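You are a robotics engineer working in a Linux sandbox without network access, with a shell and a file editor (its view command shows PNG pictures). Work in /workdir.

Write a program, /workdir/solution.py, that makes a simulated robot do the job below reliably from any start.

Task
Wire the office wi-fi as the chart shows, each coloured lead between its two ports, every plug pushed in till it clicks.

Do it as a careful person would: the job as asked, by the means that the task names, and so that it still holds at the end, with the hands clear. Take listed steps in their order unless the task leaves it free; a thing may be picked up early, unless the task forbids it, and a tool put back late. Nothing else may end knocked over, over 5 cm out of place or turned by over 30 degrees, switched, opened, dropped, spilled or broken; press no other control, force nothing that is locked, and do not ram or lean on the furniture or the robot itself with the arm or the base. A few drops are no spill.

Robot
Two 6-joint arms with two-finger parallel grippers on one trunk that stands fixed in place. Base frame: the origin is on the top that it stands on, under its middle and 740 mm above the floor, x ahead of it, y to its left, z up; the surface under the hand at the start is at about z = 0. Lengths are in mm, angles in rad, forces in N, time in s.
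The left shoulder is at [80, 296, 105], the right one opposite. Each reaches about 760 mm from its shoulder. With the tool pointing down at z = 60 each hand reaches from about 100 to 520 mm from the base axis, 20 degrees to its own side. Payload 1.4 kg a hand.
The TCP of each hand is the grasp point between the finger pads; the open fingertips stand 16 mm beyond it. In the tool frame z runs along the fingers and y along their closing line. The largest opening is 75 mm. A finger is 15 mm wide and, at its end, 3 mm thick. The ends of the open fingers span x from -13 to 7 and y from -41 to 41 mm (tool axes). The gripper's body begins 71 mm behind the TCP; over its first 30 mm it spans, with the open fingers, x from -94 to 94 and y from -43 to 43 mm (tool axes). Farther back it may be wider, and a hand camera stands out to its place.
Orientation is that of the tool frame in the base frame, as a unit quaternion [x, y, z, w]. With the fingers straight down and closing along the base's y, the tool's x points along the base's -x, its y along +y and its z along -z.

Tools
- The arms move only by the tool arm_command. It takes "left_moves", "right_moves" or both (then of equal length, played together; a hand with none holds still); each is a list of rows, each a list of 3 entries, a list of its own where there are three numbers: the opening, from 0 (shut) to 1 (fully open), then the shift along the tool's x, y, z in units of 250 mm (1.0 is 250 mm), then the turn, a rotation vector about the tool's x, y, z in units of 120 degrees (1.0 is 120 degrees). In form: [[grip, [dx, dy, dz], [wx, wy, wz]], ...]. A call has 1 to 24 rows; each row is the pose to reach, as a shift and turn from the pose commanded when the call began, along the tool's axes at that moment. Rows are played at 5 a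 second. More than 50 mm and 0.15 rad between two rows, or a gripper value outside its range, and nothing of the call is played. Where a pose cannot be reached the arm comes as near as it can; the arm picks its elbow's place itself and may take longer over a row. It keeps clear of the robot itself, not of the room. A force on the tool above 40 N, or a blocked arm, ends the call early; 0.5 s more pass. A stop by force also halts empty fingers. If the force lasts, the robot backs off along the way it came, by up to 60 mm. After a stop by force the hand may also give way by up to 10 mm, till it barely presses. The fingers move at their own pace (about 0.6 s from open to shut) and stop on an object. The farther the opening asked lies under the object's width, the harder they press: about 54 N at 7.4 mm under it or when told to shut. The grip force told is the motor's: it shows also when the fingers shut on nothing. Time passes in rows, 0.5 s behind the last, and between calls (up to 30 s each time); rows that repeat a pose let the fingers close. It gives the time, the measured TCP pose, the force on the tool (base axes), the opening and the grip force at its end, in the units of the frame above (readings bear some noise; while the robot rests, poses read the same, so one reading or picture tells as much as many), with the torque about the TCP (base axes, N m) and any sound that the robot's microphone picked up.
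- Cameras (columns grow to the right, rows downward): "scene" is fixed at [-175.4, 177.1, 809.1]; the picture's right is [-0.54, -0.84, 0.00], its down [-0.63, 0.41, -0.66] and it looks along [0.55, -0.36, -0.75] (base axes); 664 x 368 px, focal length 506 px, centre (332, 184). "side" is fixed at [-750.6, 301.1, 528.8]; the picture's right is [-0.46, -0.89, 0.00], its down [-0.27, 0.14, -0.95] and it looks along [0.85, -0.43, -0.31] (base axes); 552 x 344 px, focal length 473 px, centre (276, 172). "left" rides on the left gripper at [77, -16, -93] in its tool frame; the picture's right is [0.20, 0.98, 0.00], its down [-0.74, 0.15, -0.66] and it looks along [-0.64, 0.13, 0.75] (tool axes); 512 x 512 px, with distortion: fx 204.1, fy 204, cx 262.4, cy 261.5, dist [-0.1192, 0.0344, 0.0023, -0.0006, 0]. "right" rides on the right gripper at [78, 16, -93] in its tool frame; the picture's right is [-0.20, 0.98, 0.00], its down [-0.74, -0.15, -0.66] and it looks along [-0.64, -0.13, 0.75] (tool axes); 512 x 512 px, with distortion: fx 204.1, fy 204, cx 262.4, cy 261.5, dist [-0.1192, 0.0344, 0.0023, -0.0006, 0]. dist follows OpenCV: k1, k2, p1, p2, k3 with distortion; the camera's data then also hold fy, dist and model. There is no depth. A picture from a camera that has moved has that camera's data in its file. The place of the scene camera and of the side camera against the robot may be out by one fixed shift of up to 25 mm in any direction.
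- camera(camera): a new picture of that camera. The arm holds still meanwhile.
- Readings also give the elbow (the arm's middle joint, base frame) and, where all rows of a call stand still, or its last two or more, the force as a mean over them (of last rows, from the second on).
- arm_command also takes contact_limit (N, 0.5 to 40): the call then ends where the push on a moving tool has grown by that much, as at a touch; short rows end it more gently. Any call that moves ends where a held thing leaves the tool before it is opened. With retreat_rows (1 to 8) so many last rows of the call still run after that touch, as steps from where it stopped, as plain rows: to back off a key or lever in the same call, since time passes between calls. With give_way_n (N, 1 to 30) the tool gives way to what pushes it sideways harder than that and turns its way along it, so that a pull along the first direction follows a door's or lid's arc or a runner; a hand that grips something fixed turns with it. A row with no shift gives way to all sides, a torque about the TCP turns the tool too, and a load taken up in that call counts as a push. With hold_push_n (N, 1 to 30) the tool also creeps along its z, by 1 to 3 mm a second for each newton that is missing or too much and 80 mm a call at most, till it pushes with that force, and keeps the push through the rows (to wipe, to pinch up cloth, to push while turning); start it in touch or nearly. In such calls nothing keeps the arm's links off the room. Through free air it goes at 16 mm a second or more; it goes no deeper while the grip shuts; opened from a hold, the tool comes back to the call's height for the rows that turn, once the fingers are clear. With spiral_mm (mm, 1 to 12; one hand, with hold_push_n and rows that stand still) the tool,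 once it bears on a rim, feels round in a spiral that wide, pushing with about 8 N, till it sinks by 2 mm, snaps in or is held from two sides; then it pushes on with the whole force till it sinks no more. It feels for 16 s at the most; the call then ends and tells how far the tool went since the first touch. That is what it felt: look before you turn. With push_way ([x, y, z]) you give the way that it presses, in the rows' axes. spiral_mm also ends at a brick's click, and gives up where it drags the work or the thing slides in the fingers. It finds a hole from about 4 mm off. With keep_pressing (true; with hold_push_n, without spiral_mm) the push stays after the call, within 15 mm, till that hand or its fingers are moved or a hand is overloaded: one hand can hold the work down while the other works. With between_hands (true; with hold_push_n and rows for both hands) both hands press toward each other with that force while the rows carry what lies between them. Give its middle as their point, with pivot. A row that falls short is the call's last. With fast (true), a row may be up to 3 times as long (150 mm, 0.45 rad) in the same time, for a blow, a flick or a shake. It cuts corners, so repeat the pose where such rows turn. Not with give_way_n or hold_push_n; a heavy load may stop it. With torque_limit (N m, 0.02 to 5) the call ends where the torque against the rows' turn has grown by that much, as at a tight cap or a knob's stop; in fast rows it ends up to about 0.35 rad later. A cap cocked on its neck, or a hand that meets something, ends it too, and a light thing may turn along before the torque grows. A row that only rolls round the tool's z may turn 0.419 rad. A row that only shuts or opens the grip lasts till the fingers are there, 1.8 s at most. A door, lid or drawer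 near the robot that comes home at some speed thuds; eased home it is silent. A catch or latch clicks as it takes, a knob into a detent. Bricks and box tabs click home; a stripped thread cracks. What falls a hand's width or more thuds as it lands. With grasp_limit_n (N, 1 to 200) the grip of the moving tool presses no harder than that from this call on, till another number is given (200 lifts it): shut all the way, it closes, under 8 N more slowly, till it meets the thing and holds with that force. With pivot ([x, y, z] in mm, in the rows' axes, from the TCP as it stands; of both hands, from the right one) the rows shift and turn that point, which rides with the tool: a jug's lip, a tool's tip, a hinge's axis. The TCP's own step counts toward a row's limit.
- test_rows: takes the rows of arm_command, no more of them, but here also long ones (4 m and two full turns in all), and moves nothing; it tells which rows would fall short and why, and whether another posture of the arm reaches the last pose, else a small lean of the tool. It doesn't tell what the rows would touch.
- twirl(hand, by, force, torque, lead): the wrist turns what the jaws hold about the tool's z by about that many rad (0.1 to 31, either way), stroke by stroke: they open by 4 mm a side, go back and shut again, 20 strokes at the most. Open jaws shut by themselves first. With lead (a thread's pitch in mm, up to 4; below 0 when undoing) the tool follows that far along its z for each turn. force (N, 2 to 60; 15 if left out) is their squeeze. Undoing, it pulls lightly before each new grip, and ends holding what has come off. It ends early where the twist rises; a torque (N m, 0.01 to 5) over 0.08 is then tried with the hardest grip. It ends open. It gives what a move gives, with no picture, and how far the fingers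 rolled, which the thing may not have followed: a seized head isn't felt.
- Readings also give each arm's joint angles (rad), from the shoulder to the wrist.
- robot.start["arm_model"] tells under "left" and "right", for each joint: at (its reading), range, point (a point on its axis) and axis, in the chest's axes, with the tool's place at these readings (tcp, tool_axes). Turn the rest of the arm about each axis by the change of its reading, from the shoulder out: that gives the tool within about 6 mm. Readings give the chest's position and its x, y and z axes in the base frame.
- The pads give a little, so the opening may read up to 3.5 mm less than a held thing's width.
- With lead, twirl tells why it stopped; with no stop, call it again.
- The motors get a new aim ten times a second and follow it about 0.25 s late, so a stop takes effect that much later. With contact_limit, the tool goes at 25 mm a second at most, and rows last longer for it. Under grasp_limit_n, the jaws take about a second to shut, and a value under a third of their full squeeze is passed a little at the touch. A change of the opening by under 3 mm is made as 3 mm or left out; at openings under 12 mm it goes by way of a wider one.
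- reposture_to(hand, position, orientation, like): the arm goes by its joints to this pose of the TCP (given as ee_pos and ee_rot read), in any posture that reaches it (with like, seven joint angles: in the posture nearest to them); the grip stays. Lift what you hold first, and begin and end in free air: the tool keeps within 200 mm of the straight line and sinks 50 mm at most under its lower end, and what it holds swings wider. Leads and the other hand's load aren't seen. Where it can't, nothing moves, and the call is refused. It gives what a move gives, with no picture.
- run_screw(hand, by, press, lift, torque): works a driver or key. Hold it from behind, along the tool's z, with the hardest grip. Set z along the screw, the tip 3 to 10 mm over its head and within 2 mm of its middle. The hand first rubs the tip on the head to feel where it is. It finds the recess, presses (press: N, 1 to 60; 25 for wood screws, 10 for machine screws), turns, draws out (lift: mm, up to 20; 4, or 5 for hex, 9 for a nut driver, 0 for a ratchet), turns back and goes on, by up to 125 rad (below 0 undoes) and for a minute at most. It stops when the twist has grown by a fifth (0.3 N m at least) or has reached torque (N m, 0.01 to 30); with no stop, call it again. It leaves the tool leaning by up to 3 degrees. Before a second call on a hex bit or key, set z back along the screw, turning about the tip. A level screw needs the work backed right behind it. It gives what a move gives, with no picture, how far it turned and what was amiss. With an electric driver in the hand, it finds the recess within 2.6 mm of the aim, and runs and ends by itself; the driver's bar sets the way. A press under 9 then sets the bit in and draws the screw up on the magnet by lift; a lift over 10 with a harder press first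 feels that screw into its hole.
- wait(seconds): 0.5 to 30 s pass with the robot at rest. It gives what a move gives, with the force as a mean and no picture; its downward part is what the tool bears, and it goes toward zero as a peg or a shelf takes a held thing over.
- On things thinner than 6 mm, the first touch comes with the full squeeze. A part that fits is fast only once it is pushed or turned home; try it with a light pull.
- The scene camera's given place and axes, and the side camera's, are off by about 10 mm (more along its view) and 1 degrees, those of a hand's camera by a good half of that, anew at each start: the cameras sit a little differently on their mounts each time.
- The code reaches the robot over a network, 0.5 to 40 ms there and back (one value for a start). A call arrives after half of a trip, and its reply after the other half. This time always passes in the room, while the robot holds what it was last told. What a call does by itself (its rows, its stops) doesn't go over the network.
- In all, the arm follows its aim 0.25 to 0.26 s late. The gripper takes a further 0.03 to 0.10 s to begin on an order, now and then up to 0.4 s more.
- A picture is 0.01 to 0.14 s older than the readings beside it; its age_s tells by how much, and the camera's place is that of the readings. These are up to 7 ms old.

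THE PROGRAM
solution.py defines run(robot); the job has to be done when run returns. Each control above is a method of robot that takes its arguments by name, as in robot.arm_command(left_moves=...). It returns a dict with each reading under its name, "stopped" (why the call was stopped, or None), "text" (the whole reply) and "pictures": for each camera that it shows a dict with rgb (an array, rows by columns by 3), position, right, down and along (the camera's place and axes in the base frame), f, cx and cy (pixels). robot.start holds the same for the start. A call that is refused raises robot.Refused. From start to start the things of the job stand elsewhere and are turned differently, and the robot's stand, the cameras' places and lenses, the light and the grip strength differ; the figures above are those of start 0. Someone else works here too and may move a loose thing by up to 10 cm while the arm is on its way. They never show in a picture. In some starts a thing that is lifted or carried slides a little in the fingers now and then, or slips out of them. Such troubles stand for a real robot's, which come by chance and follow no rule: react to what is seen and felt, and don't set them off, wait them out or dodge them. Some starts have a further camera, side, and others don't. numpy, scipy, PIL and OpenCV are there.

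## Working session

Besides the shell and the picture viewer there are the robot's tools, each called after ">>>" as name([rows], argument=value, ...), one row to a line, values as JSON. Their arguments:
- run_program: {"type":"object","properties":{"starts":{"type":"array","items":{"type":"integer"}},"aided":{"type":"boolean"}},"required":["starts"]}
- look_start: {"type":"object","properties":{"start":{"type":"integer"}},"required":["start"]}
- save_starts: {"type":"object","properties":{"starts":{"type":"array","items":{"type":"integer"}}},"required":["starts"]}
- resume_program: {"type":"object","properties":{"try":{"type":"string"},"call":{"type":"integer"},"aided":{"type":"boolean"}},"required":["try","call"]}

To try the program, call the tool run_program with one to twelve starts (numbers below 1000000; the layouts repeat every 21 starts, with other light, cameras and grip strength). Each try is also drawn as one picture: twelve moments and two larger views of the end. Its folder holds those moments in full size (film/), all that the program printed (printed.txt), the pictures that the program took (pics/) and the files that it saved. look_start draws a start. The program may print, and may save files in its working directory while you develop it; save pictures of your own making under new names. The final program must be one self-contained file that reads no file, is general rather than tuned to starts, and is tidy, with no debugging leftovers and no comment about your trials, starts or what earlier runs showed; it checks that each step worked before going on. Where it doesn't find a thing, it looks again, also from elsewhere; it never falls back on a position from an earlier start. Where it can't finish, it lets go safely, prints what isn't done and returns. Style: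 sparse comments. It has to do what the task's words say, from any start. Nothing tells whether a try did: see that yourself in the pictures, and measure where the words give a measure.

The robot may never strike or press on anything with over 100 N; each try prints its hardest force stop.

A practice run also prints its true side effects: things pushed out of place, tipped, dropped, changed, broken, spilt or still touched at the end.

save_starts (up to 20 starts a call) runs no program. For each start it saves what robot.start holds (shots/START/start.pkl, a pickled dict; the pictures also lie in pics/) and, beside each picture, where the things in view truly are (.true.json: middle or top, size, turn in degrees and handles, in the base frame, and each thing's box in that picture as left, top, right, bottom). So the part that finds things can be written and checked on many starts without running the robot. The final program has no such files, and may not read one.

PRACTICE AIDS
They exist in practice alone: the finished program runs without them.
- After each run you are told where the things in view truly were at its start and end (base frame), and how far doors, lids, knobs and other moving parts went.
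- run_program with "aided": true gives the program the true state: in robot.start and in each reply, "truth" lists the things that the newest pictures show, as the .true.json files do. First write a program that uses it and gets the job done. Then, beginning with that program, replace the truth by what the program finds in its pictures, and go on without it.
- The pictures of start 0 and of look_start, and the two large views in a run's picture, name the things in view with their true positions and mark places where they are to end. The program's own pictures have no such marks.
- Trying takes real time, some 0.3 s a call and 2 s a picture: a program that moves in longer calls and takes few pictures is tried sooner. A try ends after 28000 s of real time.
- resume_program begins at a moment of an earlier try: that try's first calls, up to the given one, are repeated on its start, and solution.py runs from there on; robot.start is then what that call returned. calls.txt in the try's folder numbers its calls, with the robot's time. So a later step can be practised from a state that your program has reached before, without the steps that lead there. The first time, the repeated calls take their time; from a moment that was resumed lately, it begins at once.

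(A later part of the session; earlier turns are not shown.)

```bash
cd /workdir; wc -l src/*.py; cat src/h_job.py
```

```text
  132 src/a_geom.py
  124 src/b_cam.py
  160 src/c_row.py
  161 src/d_calib.py
  354 src/e_plug.py
  277 src/f_arm.py
  139 src/g_grip.py
  442 src/h_job.py
   17 src/y_probe.py
   39 src/z_dev.py
 1845 total


# ---------------------------------------------------------------- plugging in

# Where the tip feels for the socket in turn: sideways and upward from where it is thought to be.
SEARCH = [(0, 0), (0, 0), (0, 2), (0, -2), (1.8, 0), (-1.8, 0), (0, 4), (0, -4), (3.2, 0), (-3.2, 0)]
# The pushes that follow one another till the plug clicks: force, and its swing sideways and nose down in degrees.
PUSHES = [(24, (0, 0)), (26, (0, 3.5)), (26, (0, -3.5)), (27, (3, 0)), (27, (-3, 0)), (28, (0, 7)), (28, (0, -7))]


def circles(n, r0, r1):
    a = np.arange(n) * np.pi / 3
    return np.linspace(r0, r1, n)[:, None] * np.c_[np.cos(a), np.sin(a)]


class Insertion:
    """Brings a held plug home in a port. Depths count from the box's face to the plug's tip."""

    def __init__(self, hand, colour, S, G):
        self.hand, self.arm, self.S, self.G, self.tip = hand, hand.arm, S, G, SHAPES[colour].tip
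        self.mouth, self.home, self.trim = apply(S, (HALF_BODY, 0, 0)), self.tip - HALF_BODY, np.zeros(3)
        self.arm.clicked = False

    def tool(self, depth, offset=(0, 0), swing=(0, 0)):
        tip = heading(self.mouth + [offset[0], depth, offset[1]], swing[0], 0, -swing[1])
        return tip @ frame(self.S[:3, :3]) @ shift(-self.tip, 0, 0) @ self.G

    def command(self, depth, force, offset=(0, 0), swing=(0, 0)):
        point = self.mouth + [0, depth, 0]
        return shift(*self.trim) @ self.hand.pushing(self.tool(depth, offset, swing), point, np.array([0, force, 0.0]))

    @property
    def depth(self):
        return apply(self.hand.pose @ inv(self.G), (self.tip, 0, 0))[1]

    def play(self, commands, step):
        self.arm.play(self.arm.rows(commands, step))
        note('      tip', apply(self.hand.pose @ inv(self.G), (self.tip, 0, 0)) - self.mouth, 'ang', Rotation.from_matrix((inv(self.S) @ self.hand.pose @ inv(self.G))[:3, :3]).as_euler('ZYX', degrees=True), 'trim', self.trim)  #D
        if self.arm.width < 8:
            raise Setback('the plug slipped out')

    def stand_off(self):
        """Stops just before the socket; shrinking circles centre the joints in their friction, and the sag is trimmed out."""
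        for _ in range(2):
            self.play([self.command(-6, 0, c) for c in circles(13, 3, 0)], 10)
            sag = self.arm.aim[:3, 3] - self.arm.pose[:3, 3]
            if norm(sag) > 6:
                return
            change, self.trim = norm(sag - self.trim), sag
            if change < 2.5:
                return

    def feel(self, offset):
        """Circles on the face with a light push, then pushes on; true if the tip went in."""
        path = [self.command(0, 1.5, offset + c) for c in circles(15, 2.8, 0.5)]
        path += [self.command(depth, force, offset) for depth, force in ((2, 2.5), (4, 4), (6, 7), (7, 10), (7, 10), (7, 5), (7, 0.5), (7, 0.3))]
        self.play(path, 45)
        return self.depth > 2.4

    def press(self):
        """Firm pushes till the plug clicks; they end early if its tip turns out not to be in the socket."""
        for k, (force, swing) in enumerate(PUSHES):
            if self.arm.clicked or self.depth < (2.4 if k < 2 else 4):
                break
            forces = np.r_[np.linspace(2, force, 6), force, np.linspace(force, 0.5, 6)[1:], 0.3]
            self.play([self.command(self.home - 2, f, swing=swing) for f in forces], 48)
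            note('  pressed', force, swing)  #D
        return self.arm.clicked

    def back_out(self):
        """Draws the plug out; false if it holds."""
        for force in (2, 6, 11):
            depth = self.depth
            pull = [self.command(depth - 2, -force, swing=c) for c in circles(7, 2, 0)] if depth > 2 else []
            self.play(pull + [self.command(min(depth, 2) - 10, 0)] * 2, 30)
            if self.depth < 0:
                return True
        return False


# ---------------------------------------------------------------- the job

SWEEP = [np.array([x, y]) for x in (-260, -120, 20, 160, 300) for y in (-70, -210)]
# The lead, and how many of its plugs are left loose: a cord to the router comes late, as it hangs over the others' plugs.
ORDER = [('yellow', 1), ('red', 1), ('yellow', 0), ('red', 0), ('green', 1), ('blue', 1), ('blue', 0), ('green', 0)]
ROUNDS, TRIES = 3, 5


class Pick:
    """A loose plug at P, with its grip and its port; G is the tool's pose in the plug's frame once it is held."""

    def __init__(self, colour, port, P, grip, surround):
        self.colour, self.port, self.P, self.grip, self.surround, self.G = colour, port, P, grip, surround, None


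class Job:
    def __init__(self, arm, calibration):
        self.arm, self.hand = arm, Hand(arm, calibration)
        self.fixed_blocks = list(self.hand.blocks)
        self.seated, self.fresh, self.held = {}, list(calibration.views), None
        self.seats = {port: seat(port) for port in PORTS}
        self.spots = {colour: [] for colour in CHART}
        self.failures = {colour: [] for colour in CHART}
        self.random = np.random.default_rng(0)
        for colour in CHART:
            for _, P in sorted((found for view in self.fresh for found in find_plugs(view, colour)), key=first):
                if all(norm(P[:2, 3] - spot) > 15 for spot in self.spots[colour]):
                    self.spots[colour].append(P[:2, 3])
        note('spots', self.spots)  #D
        self.things_moved()

    def things_moved(self):
        for view in self.fresh:
            view.forget()
        self.fresh = []

    def set_seated(self, port, colour):
        self.seated.pop(port, None)
        if colour is not None:
            self.seated[port] = colour
        xs = [PORTS[name][0] for name in self.seated]
        self.hand.blocks = self.fixed_blocks + [(x - 9, -42, 0, x + 9, 0, PORT_Z + 8) for x in xs]

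    def open_ports(self, colour):
        return [port for port in CHART[colour] if port not in self.seated]

    def hold(self, pick, G=None):
        self.held, self.hand.load = pick, np.zeros((0, 3))
        if pick is not None:
            pick.G = G
            ends = np.linspace(BOOT_END, SHAPES[pick.colour].tip, 6)
            self.hand.load = apply(inv(G), np.vstack([cuboid(a, b, 6, 5) for a, b in ends.reshape(-1, 2)]))

    def look(self):
        plugs = [(colour, self.seats[port]) for port, colour in self.seated.items()]
        if self.held:
            plugs.append((self.held.colour, self.hand.pose @ inv(self.held.G)))
        view = self.hand.look([body for colour, P in plugs for body in outline_bodies(colour, P)])
        keep(view, self)  #D
        self.fresh.append(view)
        if len(self.fresh) > 4:
            self.fresh.pop(0).forget()
        return view

    def look_at(self, spot, earlier=None):
        for T in islice(viewpoints(self.hand, spot, earlier), 0, 24, 8):
            try:
                self.hand.travel(T, VIEWING_OPENING)
                return self.look()
            except Setback as setback:  #D
                note('  viewpoint:', setback)  #D
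            except Setback:
                continue
        return None

    def locate(self, colour):
        """The lead's loose plugs, and the pictures from close above that show them."""
        def meeting(spots):
            return np.mean([spot for spot in spots[:2] if norm(spot - spots[0]) < 90], 0)

        known, middle = self.spots[colour], np.array([np.mean([PORTS[port][0] for port in CHART[colour]]), -100])
        queue = [meeting(known)] + [spot for spot in known[1:] if norm(spot - known[0]) >= 90] if known else []
        for spot in queue + sorted(SWEEP, key=lambda spot: norm(spot - middle)):
            views = [self.look_at(spot)]
            sightings = [P for _, P in find_plugs(views[0], colour)] if views[0] else []
            note('  found', colour, 'near', spot, [np.r_[P[:3, 3], yaw_of(P)] for P in sightings])  #D
            if not sightings:
                continue
            there = meeting([P[:2, 3] for P in sightings])
            for _ in range(1 if norm(there - spot) < 45 else 2):
                view = self.look_at(there, views[-1])
                if view:
                    views.append(view)
                    sightings = [P for _, P in find_plugs(view, colour)] + sightings
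            plugs = confirm_plugs(views[-2:], colour, sightings)
            if plugs:
                self.spots[colour] = [P[:2, 3] for P in plugs] + [s for s in known if norm(s - there) > 120][:1]
                return plugs, views[-2:]
        raise Setback('no loose plug found')

    def choose(self, colour):
        """Which plug to take, and how. The far port comes first; plugs that lie side by side keep their sides."""
        (plugs, views), ports = self.locate(colour), self.open_ports(colour)
        if len(plugs) > len(ports):
            self.arm.popped = True
        if len(plugs) == len(ports) == 2:
            leftward = plugs[0][:2, 1] + plugs[1][:2, 1]
            plugs.sort(key=lambda P: (P[:2, 3] @ leftward) * np.sign(PORTS[ports[0]][0]))
        leans, failures, picks = port_leans(self.hand, ports[0]), self.failures[colour], []
        for k, P in enumerate(plugs):
            tried = [pick.grip for pick in failures if norm(pick.P[:2, 3] - P[:2, 3]) < 15]

            def penalty(grip, tried=tried):
                alike = sum((abs(other.station - grip.station) < 10) + (other.bearing == grip.bearing) for other in tried)
                return 0.25 * alike + 0.03 * min(len(failures), 4) * self.random.random()

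            cord = follow_cord(views, colour, P)
            surround = Surround(views, colour, P)
            cost, grip = choose_grip(self.hand, surround, P, grip_options(leans, cord), penalty)
            note('  option', P[:3, 3], round(yaw_of(P)), ports[0], round(float(cost), 2), 'cord', len(cord), grip and (grip.direct, grip.bearing, round(grip.opening), grip.aside))  #D
            picks.append((cost + 0.2 * k, Pick(colour, ports[0], P, grip, surround)))
        pick = min(picks, key=first)[1]
        if pick.grip is None:
            raise Setback('the plug lies out of reach')
        return pick

    def aim_grip(self, pick):
        """Looks again from over the plug; the tool's pose for the grip."""
        grip, view = pick.grip, self.look()
        if grip.on_cord:
            pick.P = lying(pick.P)
            strip = apply(pick.P @ grip.place, [[(x, y, 2) for x in range(-6, 7, 3)] for y in range(-6, 7)])
            shows = np.nan_to_num(view.values(tint(view, pick.colour), strip), nan=0.5).mean(1)
            if shows.max() < 0.4:
                raise Setback('the cord is not where it was seen')
            return pick.P @ grip.pose
        seen, doubts = refit(self.fresh[-3:], pick.colour, pick.P)
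        yaw, pitch, _ = Rotation.from_matrix(seen[:3, :3]).as_euler('ZYX', degrees=True)
        note('  refit', seen[:3, 3], Rotation.from_matrix(seen[:3, :3]).as_euler('ZYX', degrees=True), 'doubt', doubts)  #D
        if doubts[-1] > 0.36 or norm(seen[:2, 3] - pick.P[:2, 3]) > 9:
            raise Setback('the plug is not where it was seen')
        flat = abs(pitch) < 4 and seen[2, 3] < LYING_Z + 1.5
        pick.P = lying(seen) if flat else heading(seen[:3, 3], yaw, np.clip(pitch, -12, 12))
        T = pick.P @ grip.pose
        return shift(0, 0, max(TIP_HEIGHT - 0.5 - apply(T, FINGER[4:6])[:, 2].min(), 0)) @ T

    def take(self, pick):
        """Shuts the fingers on the plug; true if it sits in them as a port needs it."""
        hand, grip = self.hand, pick.grip
        hand.travel(HOVER @ lying(pick.P) @ grip.pose, grip.opening, 55)
        T = self.aim_grip(pick)
        if not hand.fits(T, grip.opening, 0, 0.0):
            raise Setback('no room for the hand at the plug')
        if hand.reach(T, shift(0, 0, 18) @ T) > 7:
            raise Setback('the fingers met something on their way down')
        hand.grip(0)
        G = numbers_of(inv(pick.P @ grip.place) @ hand.pose)
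        note('  gripped', G, 'asked', numbers_of(inv(grip.place) @ grip.pose), 'width', self.arm.width)  #D
        G[[1, 3, 5]] = 0, 180 * round(grip.turn / 180), 0
        if self.arm.width < 1.0:
            raise Setback('the fingers shut on nothing')
        spare = self.arm.width + 1.2 - (3.3 if grip.on_cord else 2 * SHAPES[pick.colour].half_width)
        if spare > 1.5 and (grip.on_cord or pick.surround.crowding(apply(lying(pick.P), grip.footprint())) > 0.3):
            raise Setback('something else is between the fingers')
        self.hold(pick, grip.place @ pose_of(G))
        self.look()  #D
        return grip.direct and abs(spare) < 0.9

    def draw_clear(self, pick):
        """Draws the plug back along its cord till nothing is over it."""
        hand, width = self.hand, self.arm.width
        for back in (0, 15, 30, 50, 75):
            T = shift(*(-back * (lying(pick.P) @ pick.grip.place)[:3, 0] + [0, 0, 4])) @ hand.pose
            if all(hand.clearance(shift(0, 0, up) @ T, width) > 0 for up in (0, 12, 24, 36, 48)) and hand.solve(T) is not None:
                if back:
                    hand.move(T)
                break
        if pick.grip.on_cord:
            hand.load = np.zeros((0, 3))

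    def lay_down(self, pick, least):
        """Lays the held plug on a free place, at least so far from where it was taken."""
        hand, ports, origin = self.hand, CHART[pick.colour], pick.P[:2, 3]
        goal = np.array([PORTS[pick.port][0], -110])
        anchors = [np.array([PORTS[port][0], -50]) for port in ports if port in self.seated]
        span = abs(PORTS[ports[0]][0] - PORTS[ports[1]][0]) + 70

        def extra(spots):
            costs = norm(spots - goal, axis=1) / 700 + 0.1 * min(len(self.failures[pick.colour]), 4) * self.random.random(len(spots))
            for anchor in anchors:
                costs[norm(spots - anchor, axis=1) > max(span, norm(origin - anchor))] = np.inf
            return np.where(norm(spots - origin, axis=1) < least, np.inf, costs)

        Q = choose_spot(hand, pick.surround, pick.P, pick.G, port_leans(hand, pick.port)[0], extra)
        if Q is None:
            raise Setback('no free place for the plug')
        hand.travel(shift(0, 0, 15) @ Q @ pick.G, floor=45)
        hand.reach(shift(0, 0, 0.5) @ Q @ pick.G)
        self.spots[pick.colour].insert(0, Q[:2, 3])
        self.let_go(HOVER @ Q @ pick.G)

    def let_go(self, away):
        self.hand.grip(self.arm.width + 11 if self.arm.opening == 0 else self.arm.opening)
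        self.hold(None)
        self.things_moved()
        self.hand.move(away)

    def check_hold(self, insertion):
        """Takes in how the plug has slid in the fingers; false if the hand then has no room at the port."""
        pick, view = self.held, self.look()
        G = inv(held_slip(view, pick.colour, view.tool @ inv(pick.G))) @ pick.G
        T = insertion.S @ G
        self.hand.load = np.zeros((0, 3))
        fits = self.hand.fits(T, self.arm.width, -1.5, 0.0)
        self.hold(pick, G)
        if fits:
            moved, insertion.G = norm(log6(inv(G) @ insertion.G) * [1, 1, 1, 30, 30, 30]), G
            if moved > 2.5:
                insertion.stand_off()
        return fits

    def plug_in(self, pick):
        S = plan_seat(self.hand, pick.port, pick.G)[1]
        if S is None:
            raise Setback('the port is out of reach')
        insertion = Insertion(self.hand, pick.colour, S, pick.G)
        self.hand.travel(insertion.tool(-22))
        self.seats[pick.port], entries = S, 0
        for k, offset in enumerate(SEARCH):
            insertion.stand_off()
            if k in (0, 2, 6) and not self.check_hold(insertion):
                break
            if insertion.feel(np.array(offset)):
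                note('  captured', pick.colour, pick.port, 'try', k)  #D
                entries += 1
                if insertion.press() or insertion.depth >= 4 or entries == 3:
                    break
        self.finish(insertion, pick)

    def finish(self, insertion, pick):
        """Leaves a plug that has clicked, or that holds against a pull; else it is drawn out."""
        if not self.arm.clicked and insertion.back_out():
            raise Setback('the plug did not go home')
        note('  SEATED', pick.colour, pick.port, self.arm.clicked)  #D
        self.look()  #D
        self.set_seated(pick.port, pick.colour)
        self.let_go(insertion.S @ shift(-8, 0, 30) @ insertion.G)

    def push_home(self, colour, port, out):
        """Takes a plug that sticks halfway in its port, and presses it in."""
        hand, S = self.hand, self.seats[port]
        grip = Grip(lean=port_leans(hand, port)[0])
        T = S @ shift(-out, 0, 0) @ grip.pose
        hand.travel(S @ shift(-8 - out, 0, 30) @ grip.pose, grip.opening)
        hand.reach(T)
        hand.grip(0)
        self.hold(Pick(colour, port, heading((S[0, 3], -90, LYING_Z), 90), grip, None), grip.pose)
        insertion = Insertion(hand, colour, S, grip.pose)
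        insertion.press()
        self.finish(insertion, self.held)

    def inspect(self, ports):
        """Looks whether the plugs in these ports are home, and sees to those that aren't."""
        self.arm.popped, view = False, None
        for port in sorted(ports, key=lambda name: PORTS[name][0]):
            colour, spot, out = next(c for c in CHART if port in CHART[c]), np.array([PORTS[port][0], -10]), None
            for _ in range(3):
                if view and view.rgb is not None and norm(view.C[:2, 3] - spot) < 125:
                    view.hidden = view.hand
                    out = standing_out(view, colour, self.seats[port])
                    if out is not None:
                        break
                view = self.look_at(spot + [20, 0], view)
            note('  INSPECT', port, out, port in self.seated)  #D
            if out is not None and (out > 2 or port not in self.seated):
                self.set_seated(port, None)
                if np.isfinite(out):
                    self.attempt(self.push_home, colour, port, out)

    def recover(self):
        """Puts down what the fingers hold, and lifts the hand."""
        hand, pick = self.hand, self.held
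        if pick and self.arm.width > 1.0 and hand.pose[2, 3] > 30:
            if pick.surround:
                try:
                    return self.lay_down(pick, 0)
                except Setback:
                    pass
            hand.travel(shift(0, 0, 1) @ lying(pick.P) @ pick.G, floor=45)
            self.spots[pick.colour].insert(0, pick.P[:2, 3])
        elif pick:
            self.spots[pick.colour].insert(0, (hand.pose @ inv(pick.G))[:2, 3])
        return self.let_go(hand.place(hand.raised(self.arm.aimed_joints(), 60)))

    def attempt(self, action, *arguments):
        """Runs an action; after a setback the hand ends empty and false is returned."""
        try:
            action(*arguments)
            return True
        except Setback as setback:
            print(f'Setback: {setback}.')
            note('SETBACK', setback)  #D
        try:
            self.recover()
        except Setback as setback:
            print(f'Setback in putting down: {setback}.')
            note('SETBACK in recovery', setback)  #D
            self.hand.grip(max(self.arm.opening, self.arm.width + 8))
            self.hold(None)
        return False

    def handle(self, pick):
        square = self.take(pick)
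        self.spots[pick.colour] = [spot for spot in self.spots[pick.colour] if norm(spot - pick.P[:2, 3]) > 12]
        self.draw_clear(pick)
        if square:
            self.plug_in(pick)
        else:
            self.lay_down(pick, 30)

    def step(self, colour):
        """Plugs in one plug of the lead, or lays one ready for that."""
        pick = self.choose(colour)
        if not self.attempt(self.handle, pick):
            self.failures[colour].append(pick)
        pick.surround = None

    def work(self):
        for _ in range(ROUNDS):
            for colour, left in ORDER:
                for _ in range(TRIES):
                    if len(self.open_ports(colour)) <= left:
                        break
                    note('STEP', colour)  #D
                    found = self.attempt(self.step, colour)
                    if self.arm.popped:
                        self.inspect(list(self.seated))
                    if not found:
                        self.inspect(self.open_ports(colour))
                        break
            self.inspect(PORTS)
            if len(self.seated) == len(PORTS) and not self.arm.popped:
                break

    def park(self):
        self.hand.travel(tool_pose((20, -140, 150), 70, 15), FULL_OPENING)


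def run(robot):
    robot = Spy(robot)  #D
    arm = Arm(robot)
    calibration = survey(arm)
    if calibration is None:
        print('Not done: the router was not found; no lead is plugged in.')
        return
    [keep(view, None) for view in calibration.views]  #D
    job = Job(arm, calibration)
    guarded(job)  #D
    #F job.work()
    #F job.attempt(job.park)
    missing = [port for port in PORTS if port not in job.seated]
    print('Not done: no plug is home in ' + ', '.join(missing) + '.' if missing else 'All four leads are plugged in.')
```

```bash
cd /workdir; cat src/g_grip.py src/f_arm.py
```

```text
# ---------------------------------------------------------------- choosing grips and places

TIP_HEIGHT = 1.7
HOVER = shift(0, 0, 32)
PORT_LEANS = (33, 38, 29)
# A laid plug lines up with so much of its cord, but for a share of the twist that it was given.
LEG, KEPT_TWIST = 160.0, 0.35


def seat(port, tilt=0.0):
    """The pose of a plug that is home in this port."""
    return heading((PORTS[port][0], -HALF_BODY, PORT_Z), 90, 0, tilt)


class Grip:
    """A way to take a lying plug, `station` along it or its cord; with a direct one it goes straight to its port."""

    def __init__(self, station=-2, lean=0, turn=0, tilt=0, opening=24, aside=0, direct=False, place=None):
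        self.station, self.lean, self.turn, self.tilt, self.opening, self.aside, self.direct = station, lean, turn, tilt, opening, aside, direct
        self.on_cord = place is not None
        self.place = place if self.on_cord else shift(station, 0, TIP_HEIGHT - LYING_Z)
        self.bearing = station, lean, turn, tilt

    @property
    def pose(self):
        """The tool in the plug's frame, with its lowest fingertip at the height of the grip's place."""
        G = pose_of((0, 0, 0, self.turn, self.lean, self.tilt))
        tips = apply(G, np.vstack([finger(side, self.opening)[4:6] for side in (-1, 1)]))
        return self.place @ shift(-tips[:, 0].mean(), self.aside - tips[:, 1].mean(), -tips[:, 2].min()) @ G

    def footprint(self):
        """Points of the desk, in the plug's frame, that the fingers come down on or sweep over."""
        x, y = np.meshgrid(np.arange(-9, 9.1, 1.5), np.arange(-self.opening / 2 - 4, self.opening / 2 + 4.1, 1.0))
        points = apply(heading((0, self.aside, 0), self.turn), np.c_[x.ravel(), y.ravel(), 0 * x.ravel()])
        return apply(self.place, points[np.abs(points[:, 1]) > (5.5 if self.on_cord else 3)])


def plan_seat(hand, port, G):
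    """The room left to the hand, and the plug's seat; a round plug is rolled to keep the hand off the mast."""
    options = []
    for tilt in (0, 15, 25, 35, 45) if PORTS[port][4] else (0,):
        S = seat(port, tilt)
        poses = [S @ shift(-back, 0, up) @ G for back, up in ((0, 0), (32, 0), (8, 30))]
        if all(hand.solve(T, 0.03) is not None for T in poses):
            options.append((min(10, *map(hand.post_clearance, poses)), S))
    return max(options, key=first, default=(-np.inf, None))


def port_leans(hand, port):
    """The leans of a grip with which the hand gets to this port."""
    rooms = [plan_seat(hand, port, Grip(lean=lean).pose)[0] for lean in PORT_LEANS]
    return [lean for lean, room in zip(PORT_LEANS, rooms) if room >= max(rooms) - 3]


def grip_options(leans, cord):
    """Grips with their cost: the square one on the body first, then those that only serve to lay the plug elsewhere."""
    jaws = [(28, 0, 0.0), (22, 0, 0.04), (22, 2, 0.08), (22, -2, 0.08), (18.5, 0, 0.12)]
    options = [(cost + abs(turn) / 80 + 0.02 * k + abs(tilt) / 40, Grip(-2, lean, turn, tilt, opening + abs(turn) / 2.2, aside, True))
               for k, lean in enumerate(leans) for turn in range(-24, 25, 8) for tilt in (0, -10, 10) for opening, aside, cost in jaws]
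    stations = [(0, 0.4, jaws, None), (19, 0.55, jaws, None), (-20, 0.6, jaws + [(15, 0, 0.15)], None)]
    stations += [(station, 0.62 - station / 400, [(22, 0, 0.0), (14, 0, 0.06)], place) for station, place in cord.items()]
    for station, effort, openings, place in stations:
        for turn, lean in ((180, -15), (180, 0), (180, 20), (0, 0), (0, -15), (0, 20), (0, 35)):
            options += [(effort + cost + abs(lean) / 800 + abs(tilt) / 60, Grip(station, lean, turn, tilt, opening, aside, place=place))
                        for tilt in (0, -10, 10, -20, 20) for opening, aside, cost in openings
                        if opening * abs(tilt) < (400 if place is None else 150)]
    return options


def choose_grip(hand, surround, P, options, penalty):
    """The cheapest grip that is in reach, with its cost; what lies where the fingers go adds to that."""
    P, steep, crowding, costs, reachable = lying(P), abs(P[2, 0]) > 0.2, {}, [], {}
    for cost, grip in options:
        key = grip.station, grip.turn % 180, grip.opening, grip.aside
        if key not in crowding:
            crowding[key] = surround.crowding(apply(P, grip.footprint()))
        costs.append((cost + crowding[key] + 0.7 * (steep and grip.direct) + penalty(grip), grip))
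    for cost, grip in sorted(costs, key=first):
        T = P @ grip.pose
        if reachable.get(grip.bearing, True) and min(hand.clearance(T, grip.opening), hand.clearance(HOVER @ T, grip.opening)) > 3:
            reachable[grip.bearing] = hand.solve(T) is not None and hand.solve(HOVER @ T, 0.03) is not None
            if reachable[grip.bearing]:
                return cost, grip
    return np.inf, None


def choose_spot(hand, surround, P, G, lean, extra):
    """A free place to lay a held plug so that a direct grip reaches it once its cord has sprung back."""
    x, y, taken = surround.x, surround.y, np.nan_to_num(surround.map, nan=0.1)
    local = apply(inv(lying(P)), np.dstack([x, y, 0 * x]))
    taken[(local[..., 0] > -90) & (local[..., 0] < 30) & (np.abs(local[..., 1]) < 10)] = 0
    taken[(y > -32) | (y < -300) | (np.abs(x - 30) > 330)] = 1
    taken = cv2.GaussianBlur(taken, (0, 0), 9 / surround.RES)

    def covered(middles, yaws):
        ahead = np.c_[np.cos(np.radians(yaws)), np.sin(np.radians(yaws))]
        return sum(w * surround.at(taken, middles + ahead * d) for d, w in ((26, 0.7), (12, 1), (0, 1.5), (-15, 1))), ahead

    dx, dy, twist = (a.ravel() for a in np.meshgrid(np.arange(-150, 151, 15), np.arange(-150, 151, 15), np.arange(-75, 76, 15)))
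    spots = P[:2, 3] + np.c_[dx, dy]
    leg = spots - apply(lying(P), (-LEG, 0, 0))[:2]
    along, stretch, azimuth = np.degrees(np.arctan2(leg[:, 1], leg[:, 0])), norm(leg, axis=1) - LEG, hand.azimuth(spots)
    laid, rests = along + twist, along + KEPT_TWIST * twist
    crowding, ahead = covered(spots, laid)
    ends = spots + 0.4 * np.c_[ahead[:, 1], -ahead[:, 0]] * (laid - rests)[:, None]
    swing = wrap(rests - azimuth)
    costs = (crowding + 2 * covered(ends, rests)[0] + np.hypot(dx, dy) / 400 + np.maximum(-stretch, 0) / 80
             + np.abs(twist) / 400 + np.maximum(np.abs(swing) - 85, 0) / 30 + extra(spots))
    costs[np.abs(wrap(laid - azimuth + numbers_of(G)[3])) > 150] = np.inf
    direct = Grip(lean=lean).pose
    for k in np.argsort(costs)[:600]:
        Q = heading((*spots[k], LYING_Z), laid[k])
        later = heading((*ends[k], LYING_Z), azimuth[k] + np.clip(swing[k], -90, 90)) @ direct
        if (np.isfinite(costs[k]) and hand.fits(Q @ G, 26, 8) and hand.fits(HOVER @ Q @ G, 26, 8, 0.03)
                and hand.fits(later, 28, 8) and hand.fits(HOVER @ later, 28, 8)):
            note('  spot', spots[k], 'yaw', round(laid[k]), 'swing', round(swing[k]), 'rests', round(rests[k]), 'cost', round(costs[k], 2))  #D
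            return Q
    return None


def viewpoints(hand, spot, earlier=None):
    """Poses from which the camera looks down on a spot, best first; if there is an earlier view, from another side."""
    azimuth, options = hand.azimuth(spot), []
    for yaw, lean, z in product(azimuth + np.arange(-90, 91, 15), (0, 10, 20, 32), (75, 95, 120)):
        T = tool_pose((0, 0, z), yaw, lean)
        eye, axes = apply(T, hand.calibration.mount[:3, 3]), heading((0, 0, 0), yaw)[:3, :3]
        for ahead, aside in product((lean + 8, lean + 22), (-15, 15)):
            ray = axes @ [np.tan(np.radians(ahead)), np.tan(np.radians(aside)), -1]
            place = np.r_[spot - eye[2] * ray[:2], eye[2]]
            cost = eye[2] * norm(ray) / 110 + abs(ahead - 20) / 80 + abs(wrap(yaw - 90)) / 200 + abs(wrap(yaw - azimuth)) / 250
            cost += np.clip(place[1] + 15, 0, 40) / 20
            if earlier is not None:
                other = np.r_[spot, 0] - earlier.C[:3, 3]
                parallax = ray / norm(ray) - other / norm(other)
                cost += 2 * max(0.45 - abs(parallax[0]), 0) + 3 * max(0.45 - norm(parallax), 0) + norm(place - earlier.C[:3, 3]) / 600
            options.append((cost, shift(*(place - eye)) @ T))
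    return (T for _, T in sorted(options, key=first) if hand.fits(T, VIEWING_OPENING, 12))
# ---------------------------------------------------------------- the arm

FULL_OPENING, VIEWING_OPENING = 75.0, 60.0


def pose_of(v):
    """The tool's pose for (x, y, z, yaw, lean, tilt); tilt rolls it about the level line that it leans along."""
    return heading(v[:3], v[3], 0, v[5]) @ heading((0, 0, 0), 0, 180.0 - v[4])


def numbers_of(T):
    closing = T[:3, 1]
    lean = np.degrees(np.arctan2(-T[2, 0], -T[2, 2]))
    return np.r_[T[:3, 3], np.degrees(np.arctan2(-closing[0], closing[1])), lean, np.degrees(np.arcsin(closing[2]))]


class Setback(Exception):
    """A step that didn't work out."""


class Arm:
    """Plays paths on the right arm, and keeps track of its command and of the play in its joints."""

    def __init__(self, robot):
        self.robot, self.chain, self.lens = robot, Chain(robot.start), Lens(robot.start['pictures']['right'])
        self.slack, self.opening = np.zeros(6), FULL_OPENING
        self.clicked = self.popped = False
        self.read(robot.start)
        self.aim = self.pose

    def read(self, reply):
        self.pose = frame(Rotation.from_quat(reply['right_ee_rot']).as_matrix(), reply['right_ee_pos'])
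        self.joints, self.width = list(reply['right_joint angles']), reply['right_width']
        self.q = np.array(self.joints)[self.chain.used]
        sounds = str(reply.get('heard', ''))
        self.clicked |= 'snap' in sounds or 'click' in sounds
        self.popped |= 'pop' in sounds

    def play(self, path, opening=None, since=0):
        """Moves through poses as the arm reads them, with the new opening from that row on; true if it got to the end."""
        openings = [self.opening if opening is None or k < since else opening for k in range(len(path))]
        for begin in range(0, len(path), 24):
            part = path[begin:begin + 24]
            steps = [log6(inv(self.aim) @ T) for T in part]
            rows = [[width / FULL_OPENING, (d[:3] / 250).tolist(), (d[3:] / np.radians(120)).tolist()]
                    for width, d in zip(openings[begin:], steps)]
            try:
                reply = self.robot.arm_command(right_moves=rows)
            except self.robot.Refused as refusal:
                raise Setback(f'a move was refused: {refusal}') from refusal
            before = self.q
            self.read(reply)
            arrived = not reply['stopped'] and 'out of reach' not in reply['text']
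            earlier = self.chain.ik(part[-3], self.q) if arrived and len(part) > 3 else None
            for q in [self.q] if earlier is None else [earlier, self.q]:
                self.slack = np.clip(self.slack + (q - before) / (2 * PLAY + 0.001), -1, 1)
                before = q
            self.aim, self.opening = part[-1], openings[begin + len(part) - 1 if arrived else begin]
            if not arrived:
                self.regain()
                return False
        return True

    def regain(self):
        """At first and after a stop the command isn't known exactly; this sets it to where the arm stands."""
        self.aim = self.pose
        try:
            self.read(self.robot.reposture_to(hand='right', position=self.aim[:3, 3].tolist(), like=self.joints,
                                              orientation=Rotation.from_matrix(self.aim[:3, :3]).as_quat().tolist()))
        except self.robot.Refused as refusal:
            note('REFUSED', refusal)  #D
            pass

    def rows(self, poses, step=40.0):
        """A path through these poses in steps that the arm takes."""
        path = [self.aim]
        for T in poses:
            start, d = path[-1], log6(inv(path[-1]) @ T)
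            n = int(np.ceil(max(norm(d[:3]) / step, norm(d[3:]) / 0.14, 1e-3)))
            path += [start @ se3(d * k / n) for k in range(1, n + 1)]
        return path[1:]

    def joint_line(self, a, b, step):
        marks = [self.chain.fk(a + (b - a) * u) for u in np.linspace(0, 1, 6)]
        steps = [log6(inv(A) @ B) for A, B in zip(marks, marks[1:])]
        n = int(np.ceil(5 * max(max(norm(d[:3]) / step, norm(d[3:]) / 0.135) for d in steps) - 0.01))
        return [a + (b - a) * k / n for k in range(1, n + 1)]

    def aimed_joints(self):
        q = self.chain.ik(self.aim, self.q)
        return self.q if q is None else q

    def picture(self):
        return View(self.lens, self.robot.camera(camera='right')['pictures']['right'], self.q, self.slack, self.width)


# Where the arm looks for the row of boxes: x, y, z, yaw and lean in the base frame.
SURVEY = [(445, -346, 150, 45, 35), (325, -311, 160, 20, 15), (304, -191, 130, 70, 35), (212, -184, 160, 45, 10), (184, -71, 140, 40, 35)]


def survey(arm):
    """Looks along the desk until the row of boxes is found; the calibration, or None."""
    def go(v):
        T = tool_pose(v[:3], *v[3:])
        q = arm.chain.ik(T, arm.chain.seed(T))
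        if q is not None:
            arm.play(arm.rows(map(arm.chain.fk, arm.joint_line(arm.aimed_joints(), q, 40)), 48))

    go((330, -300, 170, 10, 20))
    arm.regain()
    for change in ((0, 0, 0, 0, 0), (-25, -25, 0, 10, 5), (10, 10, 25, -12, 0)):
        views, mounts = [], []
        for v in SURVEY:
            go(np.add(v, change))
            views.append(arm.picture())
            mounts.append(inv(arm.pose) @ views[-1].read)
        nominal = mounts[0] @ se3(np.mean([log6(inv(mounts[0]) @ M) for M in mounts], 0))
        calibration = Calibration(arm.chain, arm.lens, nominal)
        if calibration.acquire(views):
            return calibration
        go((270, -240, 190, 40, 15))
    return None


# ---------------------------------------------------------------- moving over the desk

# Balls (x, y, z, radius) round the gripper's body, the wrist and the camera, in the tool frame.
HAND_BALLS = np.array([(x, y, -86, 17) for x in (-78, -42, -6) for y in (-28, 0, 28)]
                      + [(-44, 0, -125, 40), (-44, 0, -170, 40), (25, 10, -112, 18), (55, 14, -112, 18), (77, 16, -93, 19)], float)
FINGER_POINTS = np.array([(x, y, 16.5 - up) for up in np.arange(0, 79, 6.0) for thick in [min(3.2 + 0.323 * up, 25)]
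                          for x, y in [(x, thick) for x in np.linspace(-7 - 0.93 * up, 6 + up / 40, 2 + int(up / 7))]
                          + [(-7 - 0.93 * up, y) for y in np.arange(0, thick, 7)]])
# Upright cylinders (x, y, radius, top) in the base frame: the mast's foot and the arm's own.
POSTS = np.array([(0, 0, 50, 42), (0, 0, 40, 70), (0, 0, 27, 100), (-10, 0, 24, 140), (-30, 0, 28, 200), (60, -300, 64, 160)], float)
ANTENNAS, CHART_STAND = (140, 40, 0, 260, 100, 165), (-330, 110, 0, 330, 400, 340)
JOINT_GIVE = 1 / np.array([80, 80, 80, 10, 10, 10])
CENTRED = np.zeros(6)


class Hand:
    """Moves the hand in the desk frame, clear of what stands there."""

    def __init__(self, arm, calibration):
        self.arm, self.chain, self.calibration = arm, arm.chain, calibration
        self.blocks = [(x - half, 0, 0, x + half, depth, BOX_HEIGHT) for x, half, depth in BOXES] + [ANTENNAS, CHART_STAND]
        self.load, self.residue = np.zeros((0, 3)), np.zeros(3)

    @property
    def pose(self):
        return shift(*self.residue) @ self.calibration.correction(self.arm.q, self.arm.slack) @ self.arm.pose

    @property
    def base(self):
        return se3(self.calibration.theta) @ self.calibration.base

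    def azimuth(self, p):
        d = np.asarray(p)[..., :2] - apply(self.base, self.chain.points[0])[:2]
        return np.degrees(np.arctan2(d[..., 1], d[..., 0]))

    def place(self, q):
        return shift(*self.residue) @ self.calibration.correction(q, CENTRED) @ self.chain.fk(q)

    def solve(self, T, margin=0.05):
        """The joint angles that bring the tool to T, or None."""
        q = self.chain.seed(inv(self.base) @ T)
        for allowance in (0.15, 0.0):
            q = self.chain.ik(self.chain.fk(q) @ inv(self.place(q)) @ T, q)
            if q is None or self.chain.margin(q) < margin - allowance:
                return None
        return q

    def needed(self, T):
        q = self.solve(T, -0.02)
        if q is None:
            raise Setback('a pose is out of reach')
        return q

    def post_clearance(self, T):
        P = apply(inv(self.base) @ T, HAND_BALLS[:, :3])[:, None]
        out = np.stack([norm(P[..., :2] - POSTS[:, :2], axis=2) - POSTS[:, 2], P[..., 2] - POSTS[:, 3]])
        own = norm(apply(inv(self.base), T[:3, 3])[:2] - POSTS[-1, :2]) - 2 * POSTS[-1, 2]
        return min(own, (norm(np.maximum(out, 0), axis=0) + np.minimum(out.max(0), 0) - HAND_BALLS[:, 3:]).min())

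    def clearance(self, T, opening):
        fingers = np.vstack([FINGER_POINTS * [1, side, 1] + [0, side * opening / 2, 0] for side in (-1, 1)] + [self.load])
        P = apply(T, np.vstack([HAND_BALLS[:, :3], fingers]))
        radius, blocks = np.r_[HAND_BALLS[:, 3], np.zeros(len(fingers))], np.array(self.blocks, float)
        out = np.maximum(blocks[:, :3] - P[:, None], P[:, None] - blocks[:, 3:])
        gaps = (norm(np.maximum(out, 0), axis=2) + np.minimum(out.max(2), 0)).min(1) - radius
        return min(gaps.min(), (P[:, 2] - radius)[radius > 0].min(), self.post_clearance(T))

    def fits(self, T, opening, room, margin=0.05):
        return self.clearance(T, opening) >= room and self.solve(T, margin) is not None

    def raised(self, q, height):
        T = self.place(q)
        if T[2, 3] > height - 2:
            return q
        up = self.solve(shift(0, 0, height - T[2, 3]) @ T, min(0.02, self.chain.margin(q) - 0.01))
        if up is not None:
            return up
        M, points, axes = self.chain.links(q)
        return q + np.eye(6)[1] * (height - T[2, 3]) / np.cross(axes[1], M[:3, 3] - points[1])[2]

    def routes(self, start, goal, floor, step):
        middle = (self.place(start)[:3, 3] + self.place(goal)[:3, 3]) / 2
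        for height in floor + np.array([0, 25, 55, 95]):
            a, b = self.raised(start, height), self.raised(goal, height)
            via = self.solve(tool_pose((np.clip(middle[0], -170, 170), -100, height + 5), 80, 25))
            for knots in [[a, b]] + [[a, via, b]] * (via is not None):
                across = [q for u, v in zip(knots, knots[1:]) for q in self.arm.joint_line(u, v, step)]
                if all(self.place(q)[2, 3] > floor - 12 for q in across):
                    yield self.arm.joint_line(start, a, 20) + across + self.arm.joint_line(b, goal, 20)

    def travel(self, T, opening=None, floor=70):
        """Goes to T, at least `floor` high on the way; the fingers close at its start or open at its end."""
        start, goal = self.arm.aimed_joints(), self.needed(T)
        width = self.arm.width if opening is None else min(opening, self.arm.width)

        def room(q):
            return self.clearance(self.place(q), width)

        if room(goal) < 0:
            raise Setback('no room for the hand')
        wanted, step, tried = min(12, room(start), room(goal)) - 2, 25 if self.arm.opening == 0 else 40, []
        for path in self.routes(start, goal, floor, step):
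            tried.append((min(map(room, path), default=wanted) - wanted, path))
            if tried[-1][0] >= 0:
                break
        spare, path = max(tried, key=first, default=(-99, None))
        note('  travel', numbers_of(T), 'routes', len(tried), 'wanted', round(wanted, 1), 'spare', round(spare, 1))  #D
        if spare < -6:
            raise Setback('no free way')
        self.residue = np.zeros(3)
        path = self.arm.rows(map(self.chain.fk, path or [goal]), 48)
        if opening is not None and opening > width + 2:
            arrived = self.arm.play(path + path[-1:], opening, len(path) - 1)
        else:
            arrived = self.arm.play(path, opening)
        if not arrived:
            raise Setback('the arm was stopped on its way')
        if norm(self.arm.pose[:3, 3] - self.arm.aim[:3, 3]) > 7:  #D
            note('  OFF', log6(inv(self.arm.aim) @ self.arm.pose))  #D

    def move(self, *poses, step=12.0, opening=None):
        """Goes through the poses in straight lines."""
        if not self.arm.play(self.arm.rows([self.chain.fk(self.needed(T)) for T in poses], step), opening):
            raise Setback('the arm was stopped')

    def reach(self, T, *before):
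        """Goes to T and makes up for what the joints' friction holds back; how far off it stays."""
        self.move(*before, T, step=8)
        extra = np.zeros(3)
        for _ in range(2):
            miss = self.pose[:3, 3] - T[:3, 3]
            if not 1.3 < norm(miss) < 7:
                break
            extra = np.clip(extra - miss, -4, 4)
            self.move(shift(*extra) @ T)
        return norm(self.pose[:3, 3] - T[:3, 3])

    def grip(self, opening):
        self.arm.play([self.arm.aim] * 2, opening)

    def pushing(self, T, point, force):
        """The command that keeps the tool at T while it pushes with this force at that point."""
        q = self.needed(T)
        M, points, axes = self.chain.links(q)
        back = M @ inv(T)
        torque = np.cross(axes, apply(back, point) - points) @ (back[:3, :3] @ force) / 1000
        return self.chain.fk(q + torque * (JOINT_GIVE + self.calibration.theta[SAG]))

    def look(self, bodies):
        view = self.arm.picture()
        self.calibration.add(view, bodies)
        self.residue = self.residue + 0.8 * (view.tool[:3, 3] - self.pose[:3, 3])
        return view
```

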